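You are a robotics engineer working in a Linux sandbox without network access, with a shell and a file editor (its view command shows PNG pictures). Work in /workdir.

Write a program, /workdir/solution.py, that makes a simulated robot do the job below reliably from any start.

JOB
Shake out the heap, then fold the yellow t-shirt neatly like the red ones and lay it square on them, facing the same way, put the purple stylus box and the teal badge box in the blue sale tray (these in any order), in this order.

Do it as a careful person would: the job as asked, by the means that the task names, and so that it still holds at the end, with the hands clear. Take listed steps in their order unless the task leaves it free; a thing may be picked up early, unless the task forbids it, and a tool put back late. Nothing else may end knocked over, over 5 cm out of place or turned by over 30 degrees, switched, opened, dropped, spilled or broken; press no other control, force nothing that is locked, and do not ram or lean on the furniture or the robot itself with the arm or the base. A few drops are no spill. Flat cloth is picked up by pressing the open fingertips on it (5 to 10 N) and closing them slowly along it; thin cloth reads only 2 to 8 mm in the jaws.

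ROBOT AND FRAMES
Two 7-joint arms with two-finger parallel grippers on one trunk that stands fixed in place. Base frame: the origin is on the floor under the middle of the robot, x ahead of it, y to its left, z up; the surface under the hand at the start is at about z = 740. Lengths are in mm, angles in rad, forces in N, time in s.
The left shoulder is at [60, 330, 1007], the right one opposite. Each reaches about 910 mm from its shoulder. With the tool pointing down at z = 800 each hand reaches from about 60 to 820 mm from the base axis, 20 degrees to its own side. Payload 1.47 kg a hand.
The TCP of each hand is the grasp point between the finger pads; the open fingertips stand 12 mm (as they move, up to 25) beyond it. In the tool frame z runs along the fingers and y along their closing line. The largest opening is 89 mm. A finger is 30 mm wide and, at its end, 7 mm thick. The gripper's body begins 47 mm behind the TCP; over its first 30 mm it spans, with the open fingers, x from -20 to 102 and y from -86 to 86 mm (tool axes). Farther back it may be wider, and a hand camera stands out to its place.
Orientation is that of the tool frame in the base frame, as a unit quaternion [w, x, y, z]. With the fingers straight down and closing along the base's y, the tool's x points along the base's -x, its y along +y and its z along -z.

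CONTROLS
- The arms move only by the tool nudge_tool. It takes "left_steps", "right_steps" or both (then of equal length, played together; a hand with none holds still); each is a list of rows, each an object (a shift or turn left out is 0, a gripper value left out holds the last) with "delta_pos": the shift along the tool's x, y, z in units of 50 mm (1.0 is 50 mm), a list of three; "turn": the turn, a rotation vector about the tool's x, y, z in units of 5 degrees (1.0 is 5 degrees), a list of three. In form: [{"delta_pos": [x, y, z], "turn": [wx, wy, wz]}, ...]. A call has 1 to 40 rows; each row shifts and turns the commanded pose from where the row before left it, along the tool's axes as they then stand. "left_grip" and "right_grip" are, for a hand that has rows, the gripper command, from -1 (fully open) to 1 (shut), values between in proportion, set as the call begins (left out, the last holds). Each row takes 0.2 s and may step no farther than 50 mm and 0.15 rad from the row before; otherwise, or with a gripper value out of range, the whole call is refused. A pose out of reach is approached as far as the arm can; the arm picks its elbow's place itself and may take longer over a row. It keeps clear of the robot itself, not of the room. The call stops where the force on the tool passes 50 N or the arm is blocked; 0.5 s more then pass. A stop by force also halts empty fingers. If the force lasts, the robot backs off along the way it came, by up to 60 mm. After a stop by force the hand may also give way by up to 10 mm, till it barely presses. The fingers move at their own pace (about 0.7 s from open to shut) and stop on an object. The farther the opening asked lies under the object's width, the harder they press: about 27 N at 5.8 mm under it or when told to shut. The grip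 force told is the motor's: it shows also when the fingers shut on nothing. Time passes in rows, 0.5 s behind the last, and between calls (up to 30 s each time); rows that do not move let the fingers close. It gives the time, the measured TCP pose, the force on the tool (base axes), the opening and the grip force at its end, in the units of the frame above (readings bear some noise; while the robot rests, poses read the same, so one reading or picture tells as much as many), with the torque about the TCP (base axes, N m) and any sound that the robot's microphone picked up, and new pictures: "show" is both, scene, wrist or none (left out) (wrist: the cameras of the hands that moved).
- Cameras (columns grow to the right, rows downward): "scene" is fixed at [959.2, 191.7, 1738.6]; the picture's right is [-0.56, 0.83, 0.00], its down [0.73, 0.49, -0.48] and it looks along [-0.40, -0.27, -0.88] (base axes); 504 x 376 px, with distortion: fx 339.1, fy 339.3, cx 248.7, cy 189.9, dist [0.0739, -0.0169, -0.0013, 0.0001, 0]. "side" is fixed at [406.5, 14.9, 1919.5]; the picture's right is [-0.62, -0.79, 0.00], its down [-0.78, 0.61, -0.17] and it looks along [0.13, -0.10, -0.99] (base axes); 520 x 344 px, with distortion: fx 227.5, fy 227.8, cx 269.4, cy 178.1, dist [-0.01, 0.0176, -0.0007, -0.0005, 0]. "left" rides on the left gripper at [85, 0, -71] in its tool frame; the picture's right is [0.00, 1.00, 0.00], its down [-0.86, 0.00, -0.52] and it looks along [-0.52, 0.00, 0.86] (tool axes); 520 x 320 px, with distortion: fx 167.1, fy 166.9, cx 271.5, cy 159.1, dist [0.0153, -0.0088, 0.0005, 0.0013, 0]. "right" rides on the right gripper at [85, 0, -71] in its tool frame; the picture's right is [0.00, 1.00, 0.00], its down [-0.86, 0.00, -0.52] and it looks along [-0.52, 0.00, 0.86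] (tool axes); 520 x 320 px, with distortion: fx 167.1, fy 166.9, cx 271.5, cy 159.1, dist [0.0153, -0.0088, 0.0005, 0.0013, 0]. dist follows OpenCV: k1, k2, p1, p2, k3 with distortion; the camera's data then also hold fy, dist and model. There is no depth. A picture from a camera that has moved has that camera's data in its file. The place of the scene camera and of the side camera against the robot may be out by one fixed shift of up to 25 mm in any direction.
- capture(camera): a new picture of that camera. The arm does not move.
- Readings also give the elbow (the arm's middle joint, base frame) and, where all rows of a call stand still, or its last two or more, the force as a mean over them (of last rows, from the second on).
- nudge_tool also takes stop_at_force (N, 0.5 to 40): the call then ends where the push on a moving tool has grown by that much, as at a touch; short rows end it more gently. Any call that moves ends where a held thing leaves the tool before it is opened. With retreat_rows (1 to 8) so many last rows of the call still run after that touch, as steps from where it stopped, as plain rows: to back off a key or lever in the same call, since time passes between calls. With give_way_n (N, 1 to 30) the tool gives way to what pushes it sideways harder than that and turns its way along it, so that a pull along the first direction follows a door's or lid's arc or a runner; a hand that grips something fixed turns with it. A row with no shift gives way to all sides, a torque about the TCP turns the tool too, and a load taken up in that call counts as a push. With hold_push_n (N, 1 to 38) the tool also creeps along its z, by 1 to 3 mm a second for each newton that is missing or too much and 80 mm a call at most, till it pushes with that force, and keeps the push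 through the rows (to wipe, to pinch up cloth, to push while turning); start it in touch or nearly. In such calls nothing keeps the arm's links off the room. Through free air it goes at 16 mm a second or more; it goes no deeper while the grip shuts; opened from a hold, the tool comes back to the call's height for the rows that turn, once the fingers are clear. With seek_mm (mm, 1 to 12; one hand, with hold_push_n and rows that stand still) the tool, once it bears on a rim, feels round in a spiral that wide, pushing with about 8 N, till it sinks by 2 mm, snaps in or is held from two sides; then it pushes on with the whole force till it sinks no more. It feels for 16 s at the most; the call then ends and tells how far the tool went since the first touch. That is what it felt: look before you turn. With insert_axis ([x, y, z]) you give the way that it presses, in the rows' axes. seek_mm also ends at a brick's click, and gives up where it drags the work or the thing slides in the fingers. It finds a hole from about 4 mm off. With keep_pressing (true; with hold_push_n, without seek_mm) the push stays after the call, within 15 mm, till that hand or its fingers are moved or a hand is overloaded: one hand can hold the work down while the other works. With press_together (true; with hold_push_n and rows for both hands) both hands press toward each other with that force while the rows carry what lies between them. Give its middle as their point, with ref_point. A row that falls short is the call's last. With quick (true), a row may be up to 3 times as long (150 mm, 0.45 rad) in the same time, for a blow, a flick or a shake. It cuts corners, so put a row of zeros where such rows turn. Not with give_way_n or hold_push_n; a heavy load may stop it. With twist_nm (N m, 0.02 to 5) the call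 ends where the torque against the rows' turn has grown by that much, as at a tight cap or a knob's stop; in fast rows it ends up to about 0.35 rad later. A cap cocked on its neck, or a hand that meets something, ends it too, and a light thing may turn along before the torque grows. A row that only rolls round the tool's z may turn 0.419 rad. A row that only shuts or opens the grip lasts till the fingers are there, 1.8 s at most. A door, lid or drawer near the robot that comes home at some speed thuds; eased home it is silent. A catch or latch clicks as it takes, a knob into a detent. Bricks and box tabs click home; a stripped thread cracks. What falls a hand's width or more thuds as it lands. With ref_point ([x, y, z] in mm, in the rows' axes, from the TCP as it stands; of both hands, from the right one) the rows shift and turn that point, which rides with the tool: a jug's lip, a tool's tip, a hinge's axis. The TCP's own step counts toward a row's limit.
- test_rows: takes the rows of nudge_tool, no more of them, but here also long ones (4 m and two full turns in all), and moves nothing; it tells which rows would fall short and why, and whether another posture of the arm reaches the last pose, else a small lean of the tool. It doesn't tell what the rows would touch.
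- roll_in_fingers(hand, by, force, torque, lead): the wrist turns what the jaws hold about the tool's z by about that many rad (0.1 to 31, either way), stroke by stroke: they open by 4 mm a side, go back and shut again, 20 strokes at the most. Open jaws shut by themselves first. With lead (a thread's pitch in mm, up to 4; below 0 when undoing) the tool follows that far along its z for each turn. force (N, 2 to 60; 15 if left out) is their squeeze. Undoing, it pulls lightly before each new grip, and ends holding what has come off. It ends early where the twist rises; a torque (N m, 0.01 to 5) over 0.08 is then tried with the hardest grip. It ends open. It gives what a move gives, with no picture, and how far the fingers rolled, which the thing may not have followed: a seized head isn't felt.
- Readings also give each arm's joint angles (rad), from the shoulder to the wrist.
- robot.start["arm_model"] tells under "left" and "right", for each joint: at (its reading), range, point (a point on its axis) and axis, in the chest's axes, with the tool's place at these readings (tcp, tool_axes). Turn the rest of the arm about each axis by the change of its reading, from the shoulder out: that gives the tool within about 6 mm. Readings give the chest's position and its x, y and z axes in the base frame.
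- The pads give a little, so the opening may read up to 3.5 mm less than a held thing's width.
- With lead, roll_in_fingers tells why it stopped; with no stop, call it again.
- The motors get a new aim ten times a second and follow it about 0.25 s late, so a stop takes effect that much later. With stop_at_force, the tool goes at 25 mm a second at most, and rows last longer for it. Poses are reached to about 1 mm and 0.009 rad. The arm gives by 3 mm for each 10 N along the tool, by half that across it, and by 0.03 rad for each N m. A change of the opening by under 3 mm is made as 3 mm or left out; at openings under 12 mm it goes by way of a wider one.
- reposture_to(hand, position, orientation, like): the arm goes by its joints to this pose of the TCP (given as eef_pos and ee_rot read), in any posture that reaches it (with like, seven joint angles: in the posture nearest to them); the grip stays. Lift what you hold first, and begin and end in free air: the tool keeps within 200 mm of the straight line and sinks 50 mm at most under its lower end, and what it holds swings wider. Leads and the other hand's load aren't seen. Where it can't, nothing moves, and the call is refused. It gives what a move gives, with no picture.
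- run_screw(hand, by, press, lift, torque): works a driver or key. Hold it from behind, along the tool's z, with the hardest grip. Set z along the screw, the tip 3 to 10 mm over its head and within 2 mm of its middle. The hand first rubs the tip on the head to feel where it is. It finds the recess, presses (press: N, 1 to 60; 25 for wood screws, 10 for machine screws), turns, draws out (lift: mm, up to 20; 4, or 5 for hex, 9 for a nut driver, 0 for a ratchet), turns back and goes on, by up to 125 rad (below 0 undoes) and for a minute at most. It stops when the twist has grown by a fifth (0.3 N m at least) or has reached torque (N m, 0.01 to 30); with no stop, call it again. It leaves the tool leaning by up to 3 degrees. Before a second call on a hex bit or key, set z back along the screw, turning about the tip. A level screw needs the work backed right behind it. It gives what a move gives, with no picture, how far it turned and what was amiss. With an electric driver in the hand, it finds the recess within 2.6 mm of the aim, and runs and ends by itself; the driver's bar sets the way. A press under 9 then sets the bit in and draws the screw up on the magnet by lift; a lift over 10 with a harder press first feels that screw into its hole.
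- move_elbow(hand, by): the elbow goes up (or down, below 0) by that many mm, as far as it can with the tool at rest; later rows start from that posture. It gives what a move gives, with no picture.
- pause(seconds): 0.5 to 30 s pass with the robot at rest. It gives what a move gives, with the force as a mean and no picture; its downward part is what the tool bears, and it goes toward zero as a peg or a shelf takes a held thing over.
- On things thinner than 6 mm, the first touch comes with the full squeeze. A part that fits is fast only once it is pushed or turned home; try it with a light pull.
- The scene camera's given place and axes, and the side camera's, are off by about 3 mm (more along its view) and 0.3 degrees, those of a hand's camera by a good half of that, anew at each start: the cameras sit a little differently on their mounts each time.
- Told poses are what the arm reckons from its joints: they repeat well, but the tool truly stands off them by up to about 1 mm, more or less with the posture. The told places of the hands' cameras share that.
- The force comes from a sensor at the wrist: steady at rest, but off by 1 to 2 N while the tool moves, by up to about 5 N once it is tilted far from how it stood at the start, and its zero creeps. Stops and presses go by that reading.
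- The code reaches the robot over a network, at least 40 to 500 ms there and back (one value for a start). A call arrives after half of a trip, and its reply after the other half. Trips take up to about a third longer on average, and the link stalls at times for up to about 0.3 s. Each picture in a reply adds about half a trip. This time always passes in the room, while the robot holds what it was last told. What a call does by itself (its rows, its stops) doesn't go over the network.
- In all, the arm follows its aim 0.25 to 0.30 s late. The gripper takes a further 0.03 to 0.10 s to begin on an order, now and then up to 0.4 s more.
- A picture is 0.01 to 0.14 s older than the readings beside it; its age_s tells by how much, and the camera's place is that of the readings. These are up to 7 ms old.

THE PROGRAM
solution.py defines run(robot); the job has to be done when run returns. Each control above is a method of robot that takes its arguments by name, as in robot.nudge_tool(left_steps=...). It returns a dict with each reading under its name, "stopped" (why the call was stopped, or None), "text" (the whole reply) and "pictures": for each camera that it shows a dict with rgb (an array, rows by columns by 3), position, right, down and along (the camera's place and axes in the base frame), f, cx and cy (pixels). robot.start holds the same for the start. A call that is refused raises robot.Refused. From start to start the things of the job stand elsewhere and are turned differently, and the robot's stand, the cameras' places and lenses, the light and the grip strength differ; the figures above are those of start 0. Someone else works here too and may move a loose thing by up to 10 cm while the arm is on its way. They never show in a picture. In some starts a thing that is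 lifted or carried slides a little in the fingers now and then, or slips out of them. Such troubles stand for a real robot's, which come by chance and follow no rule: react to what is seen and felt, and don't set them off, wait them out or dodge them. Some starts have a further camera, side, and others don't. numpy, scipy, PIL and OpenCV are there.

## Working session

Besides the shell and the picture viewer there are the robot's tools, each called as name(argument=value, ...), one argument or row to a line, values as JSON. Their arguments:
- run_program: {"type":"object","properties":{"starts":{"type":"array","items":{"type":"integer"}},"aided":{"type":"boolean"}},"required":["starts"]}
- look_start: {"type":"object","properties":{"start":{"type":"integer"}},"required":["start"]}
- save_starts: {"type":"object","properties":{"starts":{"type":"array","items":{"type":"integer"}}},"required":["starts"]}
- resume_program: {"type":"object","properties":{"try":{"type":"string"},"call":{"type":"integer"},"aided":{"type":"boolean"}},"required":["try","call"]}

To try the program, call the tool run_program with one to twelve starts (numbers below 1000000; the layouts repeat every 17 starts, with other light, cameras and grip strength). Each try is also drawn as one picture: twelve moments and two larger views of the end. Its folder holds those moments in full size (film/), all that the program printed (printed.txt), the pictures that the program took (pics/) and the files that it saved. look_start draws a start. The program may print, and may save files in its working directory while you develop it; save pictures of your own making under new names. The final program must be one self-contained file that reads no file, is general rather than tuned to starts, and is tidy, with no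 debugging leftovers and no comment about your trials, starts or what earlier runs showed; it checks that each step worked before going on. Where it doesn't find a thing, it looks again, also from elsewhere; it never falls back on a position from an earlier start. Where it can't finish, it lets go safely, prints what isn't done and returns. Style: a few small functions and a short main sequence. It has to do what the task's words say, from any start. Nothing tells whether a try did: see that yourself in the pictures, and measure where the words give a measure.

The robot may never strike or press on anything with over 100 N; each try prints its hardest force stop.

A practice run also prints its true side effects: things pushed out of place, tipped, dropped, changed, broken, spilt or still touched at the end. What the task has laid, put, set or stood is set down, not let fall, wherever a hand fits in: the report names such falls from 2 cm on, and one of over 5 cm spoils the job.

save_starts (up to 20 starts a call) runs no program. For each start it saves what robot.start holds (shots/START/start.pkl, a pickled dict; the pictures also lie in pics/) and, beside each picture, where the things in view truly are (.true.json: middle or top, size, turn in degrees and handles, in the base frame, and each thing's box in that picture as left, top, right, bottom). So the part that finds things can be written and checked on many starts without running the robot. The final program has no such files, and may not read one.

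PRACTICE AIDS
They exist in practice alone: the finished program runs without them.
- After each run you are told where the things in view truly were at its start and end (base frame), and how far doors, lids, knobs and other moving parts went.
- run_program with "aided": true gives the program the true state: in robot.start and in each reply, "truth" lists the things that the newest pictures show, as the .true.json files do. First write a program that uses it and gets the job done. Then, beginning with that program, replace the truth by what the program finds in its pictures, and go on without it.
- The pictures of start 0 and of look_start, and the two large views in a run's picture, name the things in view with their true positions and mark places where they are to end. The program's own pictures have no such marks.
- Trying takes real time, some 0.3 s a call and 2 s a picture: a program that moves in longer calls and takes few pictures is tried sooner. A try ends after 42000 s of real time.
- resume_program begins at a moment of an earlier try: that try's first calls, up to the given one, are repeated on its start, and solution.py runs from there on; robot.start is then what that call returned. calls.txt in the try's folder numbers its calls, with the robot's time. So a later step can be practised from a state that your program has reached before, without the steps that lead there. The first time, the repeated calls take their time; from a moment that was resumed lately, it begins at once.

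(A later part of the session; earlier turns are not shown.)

View /workdir/view/ov0.png

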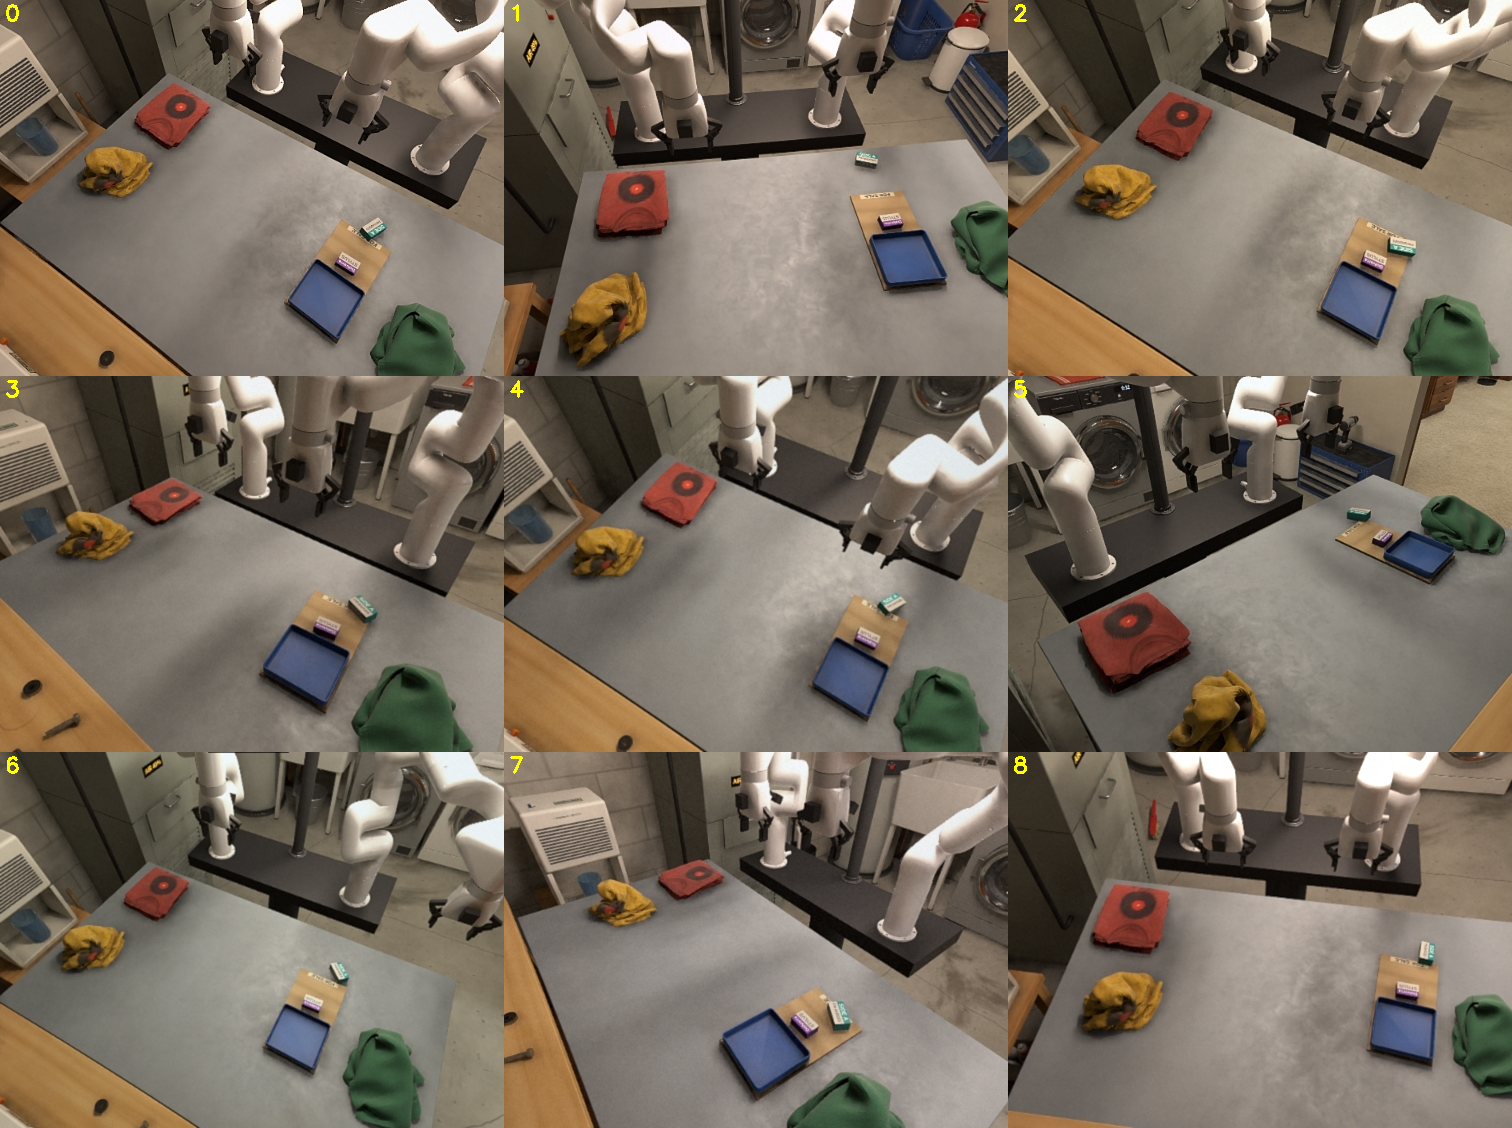

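View /workdir/view/ov1.png

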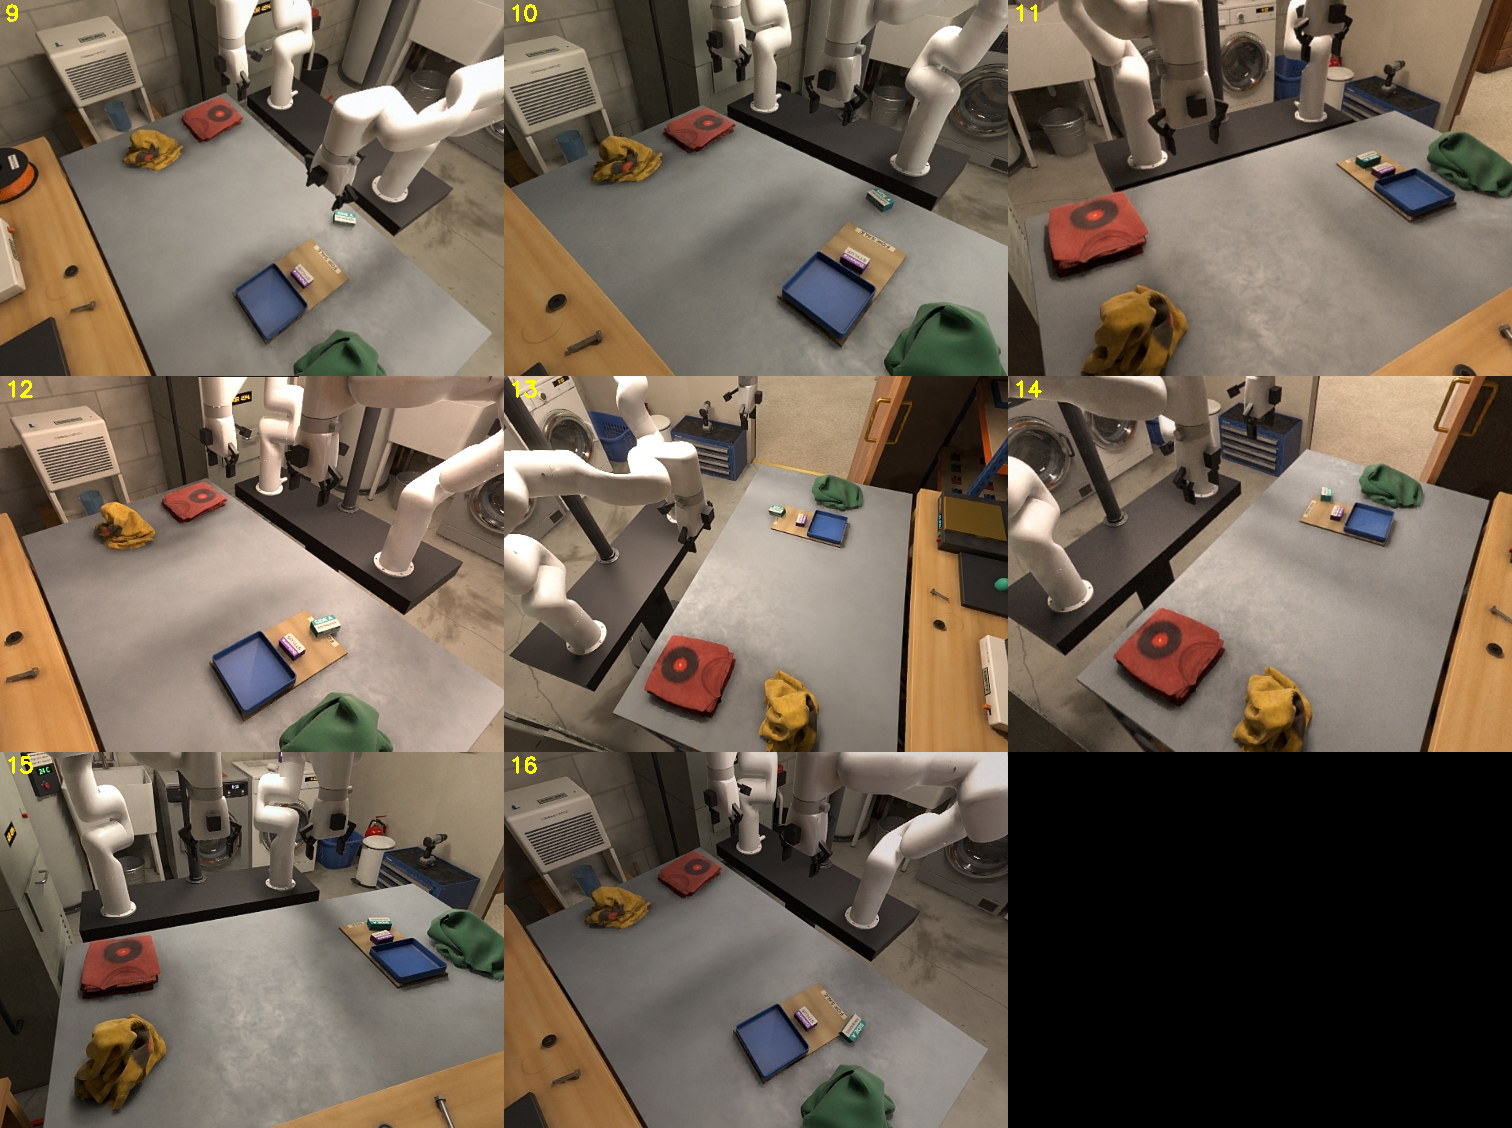

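```bash
cd /workdir && cat > dev/ov2.py <<'E'
import pickle, json, numpy as np, cv2
for s in range(17):
    d=pickle.load(open(f'shots/{s}/start.pkl','rb'))
    T={}
    for c in d['pictures']:
        for t in json.load(open(f'shots/{s}/pics/000_{c}.true.json'))['things']:
            T[t['name']]=t
    t=T['yellow t-shirt']; c=np.array(t['centre'])
    print(s,c,[(np.array(p)-[c[0],c[1],740]).astype(int).tolist() for p in t['own_corners']], np.array(t['neck'])-[c[0],c[1],740])
E
python3 dev/ov2.py
cat > dev/geo.py <<'E'
import numpy as np, cv2
def proj(p,P):
    P=np.asarray(P,float); d=P-np.asarray(p['position'])
    z=d@np.asarray(p['along']); x=d@np.asarray(p['right'])/z; y=d@np.asarray(p['down'])/z
    k1,k2,p1,p2,k3=p.get('dist',[0]*5); r2=np.minimum(x*x+y*y,4)
    f=1+k1*r2+k2*r2*r2+k3*r2**3
    xd=x*f+2*p1*x*y+p2*(r2+2*x*x); yd=y*f+p1*(r2+2*y*y)+2*p2*x*y
    u=p['f']*xd+p['cx']; v=p.get('fy',p['f'])*yd+p['cy']
    bad=(z<=1)|(x*x+y*y>4)
    return np.stack([np.where(bad,-99,u),np.where(bad,-99,v)],-1)
def ortho(p,z=740,x0=100,x1=1100,y0=-800,y1=900,res=2.0):
    xs=np.arange(x1,x0,-res); ys=np.arange(y1,y0,-res)
    X,Y=np.meshgrid(xs,ys,indexing='ij')
    uv=proj(p,np.stack([X,Y,np.full_like(X,z)],-1)).astype(np.float32)
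    return cv2.remap(p['rgb'],uv[...,0],uv[...,1],cv2.INTER_CUBIC)
def grid(im,x0=100,x1=1100,y0=-800,y1=900,res=2.0,step=100):
    im=im.copy()
    for x in range(int(np.ceil(x0/step)*step),int(x1)+1,step):
        r=int((x1-x)/res); cv2.line(im,(0,r),(12,r),(0,255,255),1); cv2.putText(im,str(x),(14,r+4),0,0.35,(0,255,255),1)
        for y in range(int(np.ceil(y0/step)*step),int(y1)+1,step):
            cv2.circle(im,(int((y1-y)/res),r),1,(0,255,255),-1)
    for y in range(int(np.ceil(y0/step)*step),int(y1)+1,step):
        c=int((y1-y)/res); cv2.putText(im,str(y),(c-12,12),0,0.35,(0,255,255),1)
    return im
E
cat > dev/ov3.py <<'E'
import pickle,sys; sys.path.insert(0,'dev')
from geo import *
rows=[]
for s in (0,13):
    d=pickle.load(open(f'shots/{s}/start.pkl','rb'))
    rows.append(np.hstack([grid(ortho(d['pictures'][c])) for c in ('scene','side')]))
cv2.imwrite('view/a.png',np.vstack(rows)[:,:,::-1])
E
python3 dev/ov3.py
```

```text
0 [ 711. -528.  775.] [[-80, 7, 2], [-4, 23, 1], [13, -99, 1], [-58, 75, 3]] [ 91. -56.   2.]
1 [ 751. -399.  775.] [[-80, -6, 2], [-7, 22, 1], [29, -95, 1], [-69, 65, 3]] [ 99. -40.   2.]
2 [ 781. -376.  775.] [[-76, 28, 2], [2, 23, 1], [-12, -99, 1], [-37, 88, 3]] [ 74. -76.   2.]
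3 [ 673. -539.  775.] [[-80, -7, 2], [-8, 22, 1], [31, -95, 1], [-70, 64, 3]] [100. -38.   2.]
4 [ 675. -559.  775.] [[-80, -7, 2], [-8, 22, 1], [31, -95, 1], [-70, 64, 3]] [100. -38.   2.]
5 [ 710. -351.  775.] [[-78, 20, 2], [0, 23, 1], [-2, -100, 1], [-45, 83, 3]] [ 82. -68.   2.]
6 [ 790. -454.  775.] [[-79, -15, 2], [-10, 21, 1], [40, -92, 1], [-76, 56, 3]] [103. -29.   2.]
7 [ 777. -361.  775.] [[-80, 7, 2], [-4, 23, 1], [13, -99, 1], [-58, 75, 3]] [ 91. -56.   2.]
8 [ 753. -395.  775.] [[-78, 22, 2], [0, 23, 1], [-5, -100, 1], [-44, 84, 3]] [ 79. -71.   2.]
9 [ 721. -350.  775.] [[-78, -21, 2], [-12, 20, 1], [47, -88, 1], [-81, 50, 3]] [105. -19.   2.]
10 [ 725. -372.  775.] [[-76, -27, 2], [-13, 19, 1], [54, -85, 1], [-84, 44, 3]] [106. -12.   2.]
11 [ 695. -541.  775.] [[-78, -23, 2], [-12, 20, 1], [49, -86, 1], [-82, 48, 3]] [105. -17.   2.]
12 [ 729. -388.  775.] [[-72, 36, 2], [5, 22, 1], [-24, -97, 1], [-26, 91, 3]] [ 64. -85.   2.]
13 [ 783. -328.  775.] [[-72, 37, 2], [5, 22, 1], [-25, -97, 1], [-25, 91, 3]] [ 63. -86.   2.]
14 [ 775. -324.  775.] [[-75, 31, 2], [3, 22, 1], [-19, -99, 1], [-32, 89, 3]] [ 69. -81.   2.]
15 [ 751. -345.  775.] [[-76, -28, 2], [-13, 19, 1], [54, -84, 1], [-84, 43, 3]] [106. -12.   2.]
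16 [ 750. -332.  775.] [[-78, -18, 2], [-10, 21, 1], [44, -90, 1], [-78, 54, 3]] [104. -24.   2.]
```

View /workdir/view/a.png

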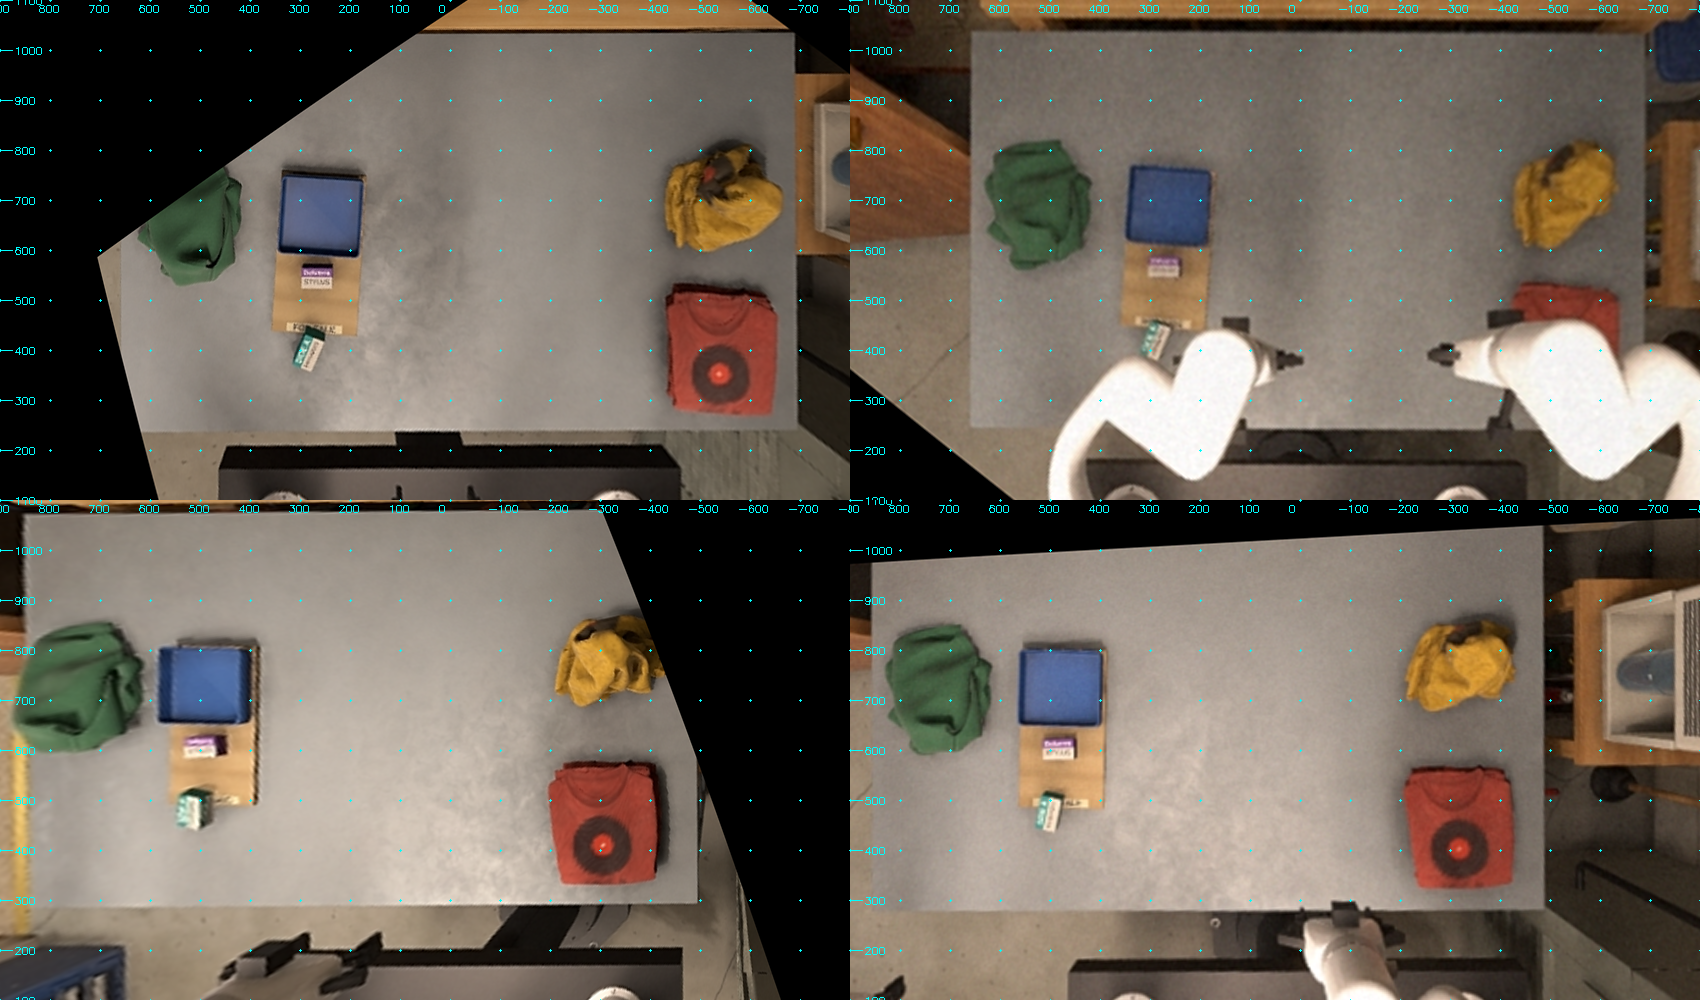

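```bash
cd /workdir && cat > dev/base0.py <<'E'
import time, pickle
import numpy as np, cv2
from scipy.spatial.transform import Rotation as Rot, Slerp

HANDS = ("left", "right")
def down(yaw=0.0, lean=0.0, lean_dir=0.0):
    R = Rot.from_euler("z", yaw, degrees=True) * Rot.from_quat([0, 1, 0, 0])
    a = np.radians(lean_dir)
    return Rot.from_rotvec(np.radians(lean) * np.array([np.sin(a), -np.cos(a), 0])) * R

class Bot:
    def __init__(s, robot):
        s.robot = robot; s.r = robot.start; s.n = 0
    def pos(s, h): return np.array(s.r[h + "_eef_pos"], float)
    def rot(s, h):
        w, x, y, z = s.r[h + "_ee_rot"]; return Rot.from_quat([x, y, z, w])
    def log(s, tag, t0):
        r = s.r
        print(f"[{tag}] t={r['time_s']} real={time.time()-t0:.1f} stop={r['stopped']}", *[f"\n   {h} p={r[h+'_eef_pos']} F={r[h+'_wrist_force']} w={r[h+'_width']}" for h in HANDS], flush=True)
        for t in r.get("truth", []) or []:
            if isinstance(t, dict) and "yellow" in t.get("name", ""): print("   ", t)
    def rows(s, h, poses):
        p, R = s.pos(h), s.rot(h); out = []
        for q, Q in poses:
            out.append({"delta_pos": (R.inv().apply(np.asarray(q) - p) / 50).tolist(), "turn": (np.degrees((R.inv() * Q).as_rotvec()) / 5).tolist()})
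            p, R = np.asarray(q, float), Q
        return out
    def move(s, tag="", speed=45, turn=0.14, hold=0, grip=None, **kw):
        goals = {h: kw.pop(h) for h in HANDS if h in kw}
        goals = {h: (g if isinstance(g, list) else [g]) for h, g in goals.items()}
        cur = {h: (s.pos(h), s.rot(h)) for h in goals}; path = {h: [] for h in goals}
        for k in range(len(next(iter(goals.values())))):
            nxt = {h: (np.asarray(goals[h][k][0], float) if goals[h][k][0] is not None else cur[h][0], goals[h][k][1] if goals[h][k][1] is not None else cur[h][1]) for h in goals}
            n = max(1, *[int(np.ceil(max(np.linalg.norm(nxt[h][0] - cur[h][0]) / speed, (cur[h][1].inv() * nxt[h][1]).magnitude() / turn))) for h in goals])
            for h in goals:
                rv = (cur[h][1].inv() * nxt[h][1]).as_rotvec()
                path[h] += [(cur[h][0] + (nxt[h][0] - cur[h][0]) * i / n, cur[h][1] * Rot.from_rotvec(rv * i / n)) for i in range(1, n + 1)]
            cur = nxt
        for h in goals: path[h] += [path[h][-1]] * hold
        N = len(next(iter(path.values())))
        for a in range(0, N, 40):
            args = {h + "_steps": s.rows(h, path[h][a:a + 40]) for h in goals}
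            if grip is not None: args.update({h + "_grip": grip for h in goals})
            k2 = dict(kw)
            if a + 40 < N: k2.pop("show", None)
            t0 = time.time(); s.r = s.robot.nudge_tool(**args, **k2); s.log(tag, t0)
            if s.r["stopped"]: break
        return s.r
    def cap(s, *cams):
        out = {}
        for c in cams:
            t0 = time.time(); r = s.robot.capture(camera=c); out[c] = r["pictures"][c]
            if "left_eef_pos" in r: s.r = r
            print("cap", c, round(time.time() - t0, 1))
        for t in r.get("truth", []) or []:
            if isinstance(t, dict) and "yellow" in t.get("name", ""): print("   ", t)
        return out
E
cat > dev/e1.py <<'E'
def run(robot):
    import os, sys
    print(os.getcwd(), sys.version, [k for k in dir(robot) if not k.startswith('_')])
    b = Bot(robot)
    print(robot.start.get("truth"))
    y = [t for t in robot.start["truth"] if "yellow" in t["name"]][0]
    c = np.array(y["centre"])
    b.move("look", right=([c[0]-130, c[1], 950], down()), left=([300, 450, 1050], down()), show="wrist")
    print(b.r["text"])
    b.move("above", right=([c[0], c[1], 920], down(0, 20, 0)), show="wrist")
    b.move("down", right=([c[0], c[1], 820], None), show="wrist")
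    b.move("close", right=(None, None), grip=1, hold=4, show="wrist")
    print(b.r["text"])
    b.move("lift", right=[([c[0]-50, c[1]+50, 1200], down(0, 20, 0)), ([550, -100, 1400], down(0, 60, 0))], show="both")
    b.cap("scene", "side", "left")
    print(b.r["text"])
E
cat dev/base0.py dev/e1.py > solution.py
```

```text
(no output)
```

run_program(
  starts=[1],
  aided=true,
)

```text
start 1: the program ran to its end; ended at 16 s after 8 calls; force stops 0; side effects: sale tee is still touched; picture: runs/002_start1/film.png
truly, at the start (base frame, mm): yellow t-shirt middle [751.0, -399.0, 775.0], its own corners (two of the hem, then the upper outer ends) [[671.0, -405.0, 742.0], [744.0, -377.0, 741.0], [780.0, -494.0, 741.0], [682.0, -334.0, 743.0]], the middle of its top edge [850.0, -439.0, 742.0], 17% lying open; purple stylus box middle [565.0, 405.0, 761.0], turned -87.0 degrees; sale tray top [685.0, 405.0, 753.0], turned -90.0 degrees; teal badge box middle [307.0, 415.0, 754.0], turned 68.0 degrees; folded red t-shirt middle [395.0, -360.0, 771.0], turned -88.0 degrees; folded red t-shirt middle [405.0, -367.0, 750.0], turned -91.0 degrees
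truly, at the end (base frame, mm): yellow t-shirt middle [575.0, -98.0, 1288.0], its own corners (two of the hem, then the upper outer ends) [[565.0, -131.0, 1201.0], [565.0, -90.0, 1263.0], [670.0, -112.0, 1219.0], [486.0, -114.0, 1099.0]], the middle of its top edge [665.0, -71.0, 1194.0], 13% lying open; purple stylus box middle [565.0, 405.0, 761.0], turned -87.0 degrees; sale tray top [685.0, 405.0, 753.0], turned -90.0 degrees; teal badge box middle [307.0, 415.0, 754.0], turned 68.0 degrees; sale board middle [605.0, 405.0, 744.0], turned -90.0 degrees
9, 450.0, 1049.9]
left_ee_rot: [0.001, 0.001, 1.0, 0.001]
left_wrist_force: [-0.1, 0.0, 0.0]
left_mean force: [0.0, 0.06, -0.05]
left_moment: [0.01, -0.02, 0.0]
left_width: 89.0
left_grasp_force: 0.1
left_joint angles: [0.796, -1.152, -0.684, 2.36, -0.634, 1.782, -2.82]
left_elbow: [-91.8, 533.0, 1163.0]
right_eef_pos: [750.6, -399.0, 820.4]
right_ee_rot: [0.174, 0.001, 0.985, 0.0]
right_wrist_force: [1.6, 0.8, -0.2]
right_mean force: [1.58, 0.74, -0.24]
right_moment: [-0.13, 0.18, -0.05]
right_width: 9.3
right_grasp_force: 27.9
right_joint angles: [2.429, -0.906, -2.349, 1.531, -0.871, 0.684, -2.759]
right_elbow: [276.1, -466.9, 1159.0]
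right joints allow a turn about the tool's z of: [6.283, -0.349]
chest position: [0.0, -0.1, 1007.1]
chest axes: [[1.0, 0.0, 0.0], [0.0, 1.0, 0.0], [0.0, 0.0, 1.0]]
[lift] t=15.4 real=109.0 stop=None 
   left p=[299.8, 450.1, 1049.9] F=[-0.1, -0.1, 0.0] w=89.0 
   right p=[549.0, -100.0, 1398.9] F=[4.0, 3.2, -1.7] w=9.3
    {'name': 'yellow t-shirt', 'centre': [576.0, -99.0, 1288.0], 'corners': [[532.0, -39.0, 1130.0], [506.0, -164.0, 1188.0], [656.0, -161.0, 1309.0], [666.0, -32.0, 1169.0]], 'top_z': 1445.0, 'own_corners': [[564.0, -134.0, 1202.0], [566.0, -92.0, 1263.0], [676.0, -113.0, 1222.0], [487.0, -113.0, 1099.0]], 'lies_open': 0.14, 'neck': [668.0, -74.0, 1195.0]}
cap scene 6.8
cap side 5.1
cap left 4.7
    {'name': 'yellow t-shirt', 'centre': [575.0, -96.0, 1288.0], 'corners': [[665.0, -31.0, 1169.0], [530.0, -33.0, 1131.0], [501.0, -161.0, 1187.0], [658.0, -158.0, 1307.0]], 'top_z': 1445.0, 'own_corners': [[567.0, -127.0, 1201.0], [565.0, -88.0, 1263.0], [670.0, -108.0, 1219.0], [485.0, -108.0, 1099.0]], 'lies_open': 0.13, 'neck': [665.0, -69.0, 1195.0]}
time_s: 15.4
left_eef_pos: [299.8, 450.1, 1049.9]
left_ee_rot: [0.001, 0.001, 1.0, 0.001]
left_wrist_force: [-0.1, -0.1, 0.0]
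left_moment: [0.02, -0.01, 0.0]
left_width: 89.0
left_grasp_force: 0.1
left_joint angles: [0.796, -1.152, -0.684, 2.36, -0.634, 1.782, -2.82]
left_elbow: [-91.8, 533.0, 1163.0]
right_eef_pos: [549.0, -100.0, 1398.9]
right_ee_rot: [0.5, 0.0, 0.866, 0.001]
right_wrist_force: [4.0, 3.2, -1.7]
right_moment: [-0.2, 0.22, -0.41]
right_width: 9.3
right_grasp_force: 27.7
right_joint angles: [2.332, 0.496, -2.192, 1.511, 0.173, 0.885, -2.866]
right_elbow: [13.1, -218.9, 1279.0]
right joints allow a turn about the tool's z of: [6.283, -0.349]
chest position: [-0.1, 0.0, 1007.1]
chest axes: [[1.0, 0.0, 0.0], [0.0, 1.0, -0.0001], [0.0, 0.0001, 1.0]]
```

```bash
cd /workdir && ls -R runs | head -70; cat runs/002_start1/calls.txt | cut -c1-200; head -c 5000 runs/002_start1/printed.txt
```

```text
runs:
002_start1

runs/002_start1:
calls.txt
film
film.png
pics
printed.txt
solution.py

runs/002_start1/film:
00_0s.png
01_0s.png
02_5s.png
03_5s.png
04_11s.png
05_11s.png
06_15s.png
07_15s.png
08_16s.png
09_16s.png
10_16s.png
11_16s.png

runs/002_start1/pics:
000_left.json
000_left.png
000_right.json
000_right.png
000_scene.json
000_scene.png
000_side.json
000_side.png
001_left.json
001_left.png
001_right.json
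001_right.png
002_right.json
002_right.png
004_right.json
004_right.png
005_right.json
005_right.png
007_right.json
007_right.png
007_scene.json
007_scene.png
008_scene.json
008_scene.png
009_side.json
009_side.png
010_left.json
010_left.png
1 3.2 s nudge_tool
2 5.4 s nudge_tool
3 6.7 s nudge_tool
4 11.1 s nudge_tool
5 15.4 s nudge_tool
6 15.6 s capture
7 15.8 s capture
8 15.9 s capture
/workdir/runs/002_start1 3.13.15 (main, Aug  5 2026, 12:25:43) [GCC 15.3.0] ['Refused', 'start']
[{'name': 'yellow t-shirt', 'centre': [751.0, -399.0, 775.0], 'corners': [[779.0, -309.0, 750.0], [635.0, -346.0, 744.0], [736.0, -502.0, 745.0], [862.0, -448.0, 747.0]], 'top_z': 867.0, 'own_corners': [[671.0, -405.0, 742.0], [744.0, -377.0, 741.0], [780.0, -494.0, 741.0], [682.0, -334.0, 743.0]], 'lies_open': 0.17, 'neck': [850.0, -439.0, 742.0]}, {'name': 'purple stylus box', 'centre': [565.0, 405.0, 761.0], 'size': [60.0, 40.0, 24.0], 'yaw': -87.0, 'tilt': 0, 'foot_top_z': [749.0, 773.0]}, {'name': 'sale tray', 'top': [685.0, 405.0, 753.0], 'size': [154.0, 144.0], 'yaw': -90.0}, {'name': 'teal badge box', 'centre': [307.0, 415.0, 754.0], 'size': [70.0, 40.0, 28.0], 'yaw': 68.0, 'tilt': 0, 'foot_top_z': [740.0, 768.0]}, {'name': 'folded red t-shirt', 'centre': [395.0, -360.0, 771.0], 'size': [215.0, 244.0, 21.0], 'yaw': -88.0, 'tilt': 0, 'foot_top_z': [761.0, 781.0]}, {'name': 'folded red t-shirt', 'centre': [405.0, -367.0, 750.0], 'size': [215.0, 244.0, 21.0], 'yaw': -91.0, 'tilt': 0, 'foot_top_z': [738.0, 762.0]}]
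[look] t=3.2 real=7.4 stop=None 
   left p=[299.9, 450.1, 1049.9] F=[-0.2, -0.2, 0.0] w=89.0 
   right p=[621.4, -397.8, 950.8] F=[0.1, 0.0, 0.1] w=89.0
    {'name': 'yellow t-shirt', 'centre': [751.0, -399.0, 775.0], 'corners': [[779.0, -309.0, 750.0], [635.0, -346.0, 744.0], [736.0, -502.0, 745.0], [862.0, -448.0, 747.0]], 'top_z': 867.0, 'own_corners': [[671.0, -405.0, 742.0], [744.0, -377.0, 741.0], [780.0, -494.0, 741.0], [682.0, -334.0, 743.0]], 'lies_open': 0.17, 'neck': [850.0, -439.0, 742.0]}
time_s: 3.2
left_eef_pos: [299.9, 450.1, 1049.9]
left_ee_rot: [0.001, 0.001, 1.0, 0.001]
left_wrist_force: [-0.2, -0.2, 0.0]
left_moment: [0.03, -0.03, 0.0]
left_width: 89.0
left_grasp_force: 0.1
left_joint angles: [0.796, -1.152, -0.684, 2.36, -0.634, 1.782, -2.82]
left_elbow: [-91.8, 533.0, 1163.0]
right_eef_pos: [621.4, -397.8, 950.8]
right_ee_rot: [0.0, 0.0, 1.0, 0.0]
right_wrist_force: [0.1, 0.0, 0.1]
right_moment: [0.0, 0.02, 0.01]
right_width: 89.0
right_grasp_force: 0.1
right_joint angles: [2.194, -0.557, -2.089, 1.637, -0.504, 1.246, -2.936]
right_elbow: [199.9, -446.9, 1241.9]
left joints allow a turn about the tool's z of: [1.047, -6.283]
right joints allow a turn about the tool's z of: [6.283, -0.349]
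chest position: [0.0, -0.1, 1007.1]
chest axes: [[1.0, 0.0, 0.0], [0.0, 1.0, 0.0], [0.0, 0.0, 1.0]]
[above] t=5.4 real=5.1 stop=None 
   left p=[300.0, 450.0, 1049.9] F=[-0.1, 0.0, -0.2] w=89.0 
   right p=[751.2, -399.9, 919.2] F=[1.8, 0.5, -0.5] w=89.0
    {'name': 'yellow t-shirt', 'centre': [751.0, -399.0, 775.0], 'corners': [[779.0, -309.0, 750.0], [635.0, -346.0, 744.0], [736.0, -502.0, 745.0], [862.0, -448.0, 747.0]], 'top_z': 867.0, 'own_corners': [[671.0, -405.0, 742.0], [744.0, -377.0, 741.0], [780.0, -494.0, 741.0], [682.0, -334.0, 743.0]], 'lies_open': 0.17, 'neck': [850.0, -439.0, 742.0]}
[down] t=6.7 real=12.5 stop=None 
   left p=[299.9, 450.1, 1049.9] F=[-0.1, 0.1, 0.0] w=89.0 
   right p=[751.1, -398.6, 820.8] F=[1.8, 1.0, -0.4] w=89.0
    {'name': 'yellow t-shirt', 'centre': [751.0, -398.0, 772.0], 'corners': [[779.0, -309.0, 750.0], [635.0, -345.0, 744.0], [735.0, -502.0, 746.0], [862.0, -448.0, 748.0]], 'top_z': 846.0, 'own_corners': [[671.0, -405.0, 742.0], [744.0, -377.0, 741.0], [780.0, -494.0, 741.0], [682.0, -334.0, 743.0]], 'lies_open': 0.17, 'neck': [850.0, -439.0, 742.0]}
[close] t=11.1 real=109.0 stop=None 
   left p=[299.9, 450.0, 1049.9] F=[-0.1, 0.0, 0.0] w=89.0 
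   right p=[750.6, -399.0, 820.4] F=[1.6, 0.8, -0.2] w=9.3
    {'name': 'yellow t-shirt', 'centre': [752.0, -394.0, 770.0], 'corners': [[759.0, -304.0, 752.0], [633.0, -346.0, 744.0], [779.0, -505.0, 745.0], [867.0, -437.0, 747.0]], 'top_z': 848.0, 'own_corners': [[670.0, -404.0, 742.0], [741.0, -375.0, 741.0], [781.0, -492.0, 741.0], [680.0, -333.0, 743.0]], 'lies_open': 0.17, 'neck': [853.0, -430.0, 742.0]}
time_s: 11.1
left_eef_pos: [299.9, 450.0, 1049.9]
left_ee_rot: [0.001, 0.001, 1.0, 0.001]
left_wrist_force: [-0.1, 0.0, 0.0]
left_mean force: [0.0, 0.06, -0.05]
left_moment: [0.01, -0.02, 0.0]
left_width: 89.0
left_grasp_force: 0.1
left_joint angles: [0.796, -1.152, -0.684, 2.36, -0.634, 1.782, -2.82]
left_elbow: [-91.8, 533.0, 1163.0]
right_eef_pos: [750.6, -399.0, 820.4]
right_ee_rot: [0.174, 0.001, 0.985, 0.0]
right_wrist_force: [1.6, 0.8, -0.2]
right_mean force: [1.58, 0.74, -0.24]
right_moment: [-0.13, 0.18, -0.05]
right_width: 9.3
right_grasp_force: 27.9
right_joint angles: [2.429, -0.906, -2.349, 1.531, -0.871, 0.684, -2.759]
right_elbow: [276.1, -466.9, 1159.0]
right joints allow a turn about the tool's z of: [6.283, -0.349]
chest position: [0.0, -0.1, 1007.1]
chest axes: [[1.0, 0.0, 0.0], [0.0, 1.0, 0.0], [0.0, 0.0, 1.0]]
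[lift] t=15.4 real=109.0 stop=None 
   left p=[299.8, 450.1, 1049.9] F=[-0.1, -0.1, 0.0] w=89.0 
   right p=[549.0, -100.0, 1398.9] F=[4.0, 3.2, -1.7] w=9.3
    {'name'
```

View /workdir/runs/002_start1/film.png

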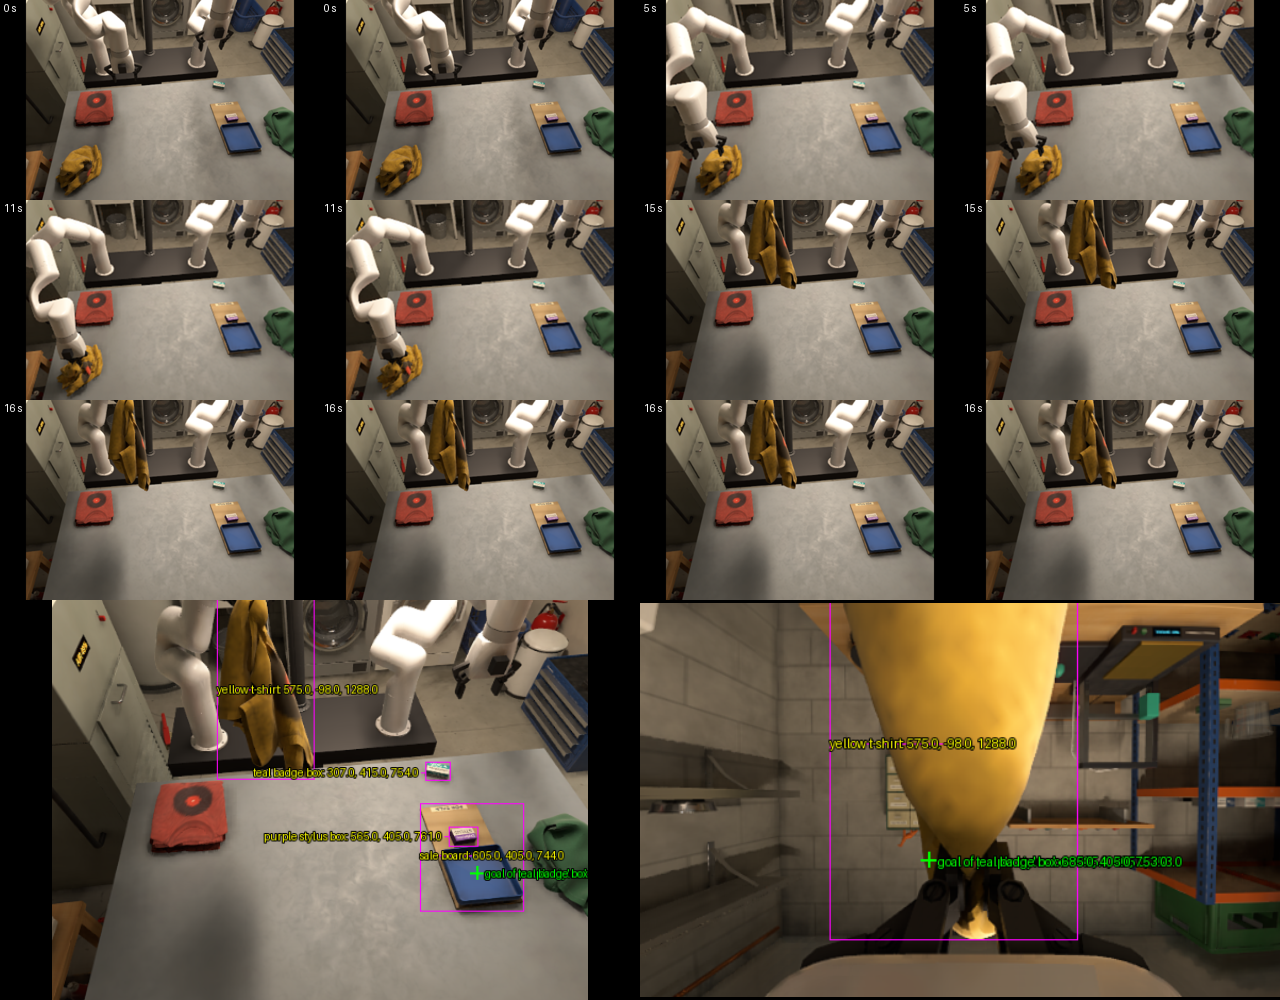

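```bash
cd /workdir && cat > dev/kin.py <<'E'
import numpy as np, pickle
from scipy.spatial.transform import Rotation as Rot
M=pickle.load(open('/workdir/shots/0/start.pkl','rb'))['arm_model']
def rotm(a,t):
    K=np.array([[0,-a[2],a[1]],[a[2],0,-a[0]],[-a[1],a[0],0]]); return np.eye(3)+np.sin(t)*K+(1-np.cos(t))*K@K
def fk(h,q):
    m=M[h]; R=np.eye(3); t=np.array([0,0,1007.]); P=[];A=[]
    for i in range(7):
        a=np.array(m['axis'][i]); p=np.array(m['point'][i]); P.append(R@p+t); A.append(R@a)
        r=rotm(a/np.linalg.norm(a),q[i]-m['at'][i]); t=t+R@(p-r@p); R=R@r
    return R@m['tcp']+t, R@np.array(m['tool_axes']).T, np.array(P), np.array(A)
def ik(h,p,R,q,it=60):
    lo,hi=np.array(M[h]['range']).T; q=np.array(q,float)
    for _ in range(it):
        x,Q,P,A=fk(h,q); e=np.r_[p-x,200*Rot.from_matrix(R@Q.T).as_rotvec()]
        if np.linalg.norm(e)<0.5: break
        J=np.vstack([np.cross(A,x-P).T,200*A.T])
        for _ in range(2):
            dq=J.T@np.linalg.solve(J@J.T+100*np.eye(6),e)
            stuck=((q<=lo)&(dq<0))|((q>=hi)&(dq>0)); J[:,stuck]=0
        q=np.clip(q+dq*min(1,0.3/np.abs(dq).max()),lo,hi)
    return q,np.linalg.norm(e)
if __name__=='__main__':
    import sys; sys.path.insert(0,'dev'); from base0 import down
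    print(fk('right',[2.429, -0.906, -2.349, 1.531, -0.871, 0.684, -2.759])[:2])
    for z in (745,1000,1200,1400,1500):
      for lean in (0,20,45,90):
        out=[]
        for y in (500,330,150,0,-150):
            best=0; q=M['left']['at']
            for x in range(400,1100,20):
                d=np.degrees(np.arctan2(y-330,x-60))
                q,e=ik('left',np.array([x,y,z]),down(d+90,lean,d).as_matrix(),q)
                if e<1: best=x
            out.append(best)
        print(z,lean,out)
E
python3 dev/kin.py
```

```text
(array([ 750.24305301, -399.18756112,  819.84838951]), array([[-9.39599668e-01,  1.42523887e-03,  3.42273205e-01],
       [ 1.50903668e-03,  9.99998886e-01, -2.17992037e-05],
       [-3.42272870e-01,  4.96127639e-04, -9.39600741e-01]]))
745 0 [760, 780, 760, 700, 600]
745 20 [840, 860, 840, 780, 700]
745 45 [900, 920, 900, 840, 760]
745 90 [840, 860, 820, 740, 500]
1000 0 [700, 740, 700, 640, 540]
1000 20 [800, 820, 800, 760, 660]
1000 45 [900, 920, 900, 860, 780]
1000 90 [0, 940, 900, 820, 620]
1200 0 [580, 600, 580, 500, 0]
1200 20 [700, 720, 700, 640, 520]
1200 45 [820, 840, 820, 780, 680]
1200 90 [920, 940, 920, 880, 600]
1400 0 [0, 0, 0, 0, 0]
1400 20 [420, 460, 420, 0, 0]
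1400 45 [660, 680, 660, 580, 460]
1400 90 [840, 860, 840, 800, 700]
1500 0 [0, 0, 0, 0, 0]
1500 20 [0, 0, 0, 0, 0]
1500 45 [460, 500, 460, 0, 0]
1500 90 [780, 800, 780, 720, 620]
```

```bash
cd /workdir && cat > dev/show.py <<'E'
import sys,json,numpy as np,cv2,glob,os
sys.path.insert(0,'/workdir/dev'); from geo import *
def load(f):
    p=json.load(open(f.replace('.png','.json'))); p['rgb']=cv2.imread(f)[:,:,::-1].copy(); return p
def sheet(ims,cols,out,w=None):
    if w: ims=[cv2.resize(i,(w,int(i.shape[0]*w/i.shape[1])),interpolation=cv2.INTER_CUBIC if w>i.shape[1] else cv2.INTER_AREA) for i in ims]
    H=max(i.shape[0] for i in ims); W=max(i.shape[1] for i in ims)
    ims=[np.pad(i,((0,H-i.shape[0]),(0,W-i.shape[1]),(0,0))) for i in ims]
    while len(ims)%cols: ims.append(np.zeros_like(ims[0]))
    cv2.imwrite(out,np.vstack([np.hstack(ims[i:i+cols]) for i in range(0,len(ims),cols)])[:,:,::-1])
def lab(im,t):
    im=np.ascontiguousarray(im); cv2.putText(im,t,(4,14),0,0.45,(0,0,0),3); cv2.putText(im,t,(4,14),0,0.45,(0,255,255),1); return im
if __name__=='__main__':
    cols=int(sys.argv[1]); w=int(sys.argv[2]); fs=[f for f in sys.argv[3:] if f.endswith('.png')]
    sheet([lab(cv2.imread(f)[:,:,::-1],f.split('/')[-3][:12]+' '+os.path.basename(f)[:-4]) for f in fs],cols,'/workdir/view/a.png',w)
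E
cat > dev/t.py <<'E'
import sys; sys.path.insert(0,'dev'); from show import *
ims=[]
P=np.array([[671.0, -405.0, 742.0], [744.0, -377.0, 741.0], [780.0, -494.0, 741.0], [682.0, -334.0, 743.0],[850.0, -439.0, 742.0]])
for f in ('001_right','000_scene','000_side'):
    p=load(f'runs/002_start1/pics/{f}.png'); uv=proj(p,P); c=proj(p,[751,-399,770]); r=int(np.abs(proj(p,[751,-399+170,770])-c).max())
    M=np.array([[280/r,0,280-c[0]*280/r],[0,280/r,280-c[1]*280/r]])
    im=cv2.warpAffine(p['rgb'],M,(560,560),flags=cv2.INTER_CUBIC)
    for i,q in enumerate(uv): 
        q=(M@np.r_[q,1]).astype(int); cv2.circle(im,tuple(q),3,(0,255,255),-1); cv2.putText(im,str(i),tuple(q+4),0,0.5,(0,255,255),1)
    ims.append(im)
sheet(ims,3,'view/a.png')
E
python3 dev/t.py
```

```text
(no output)
```

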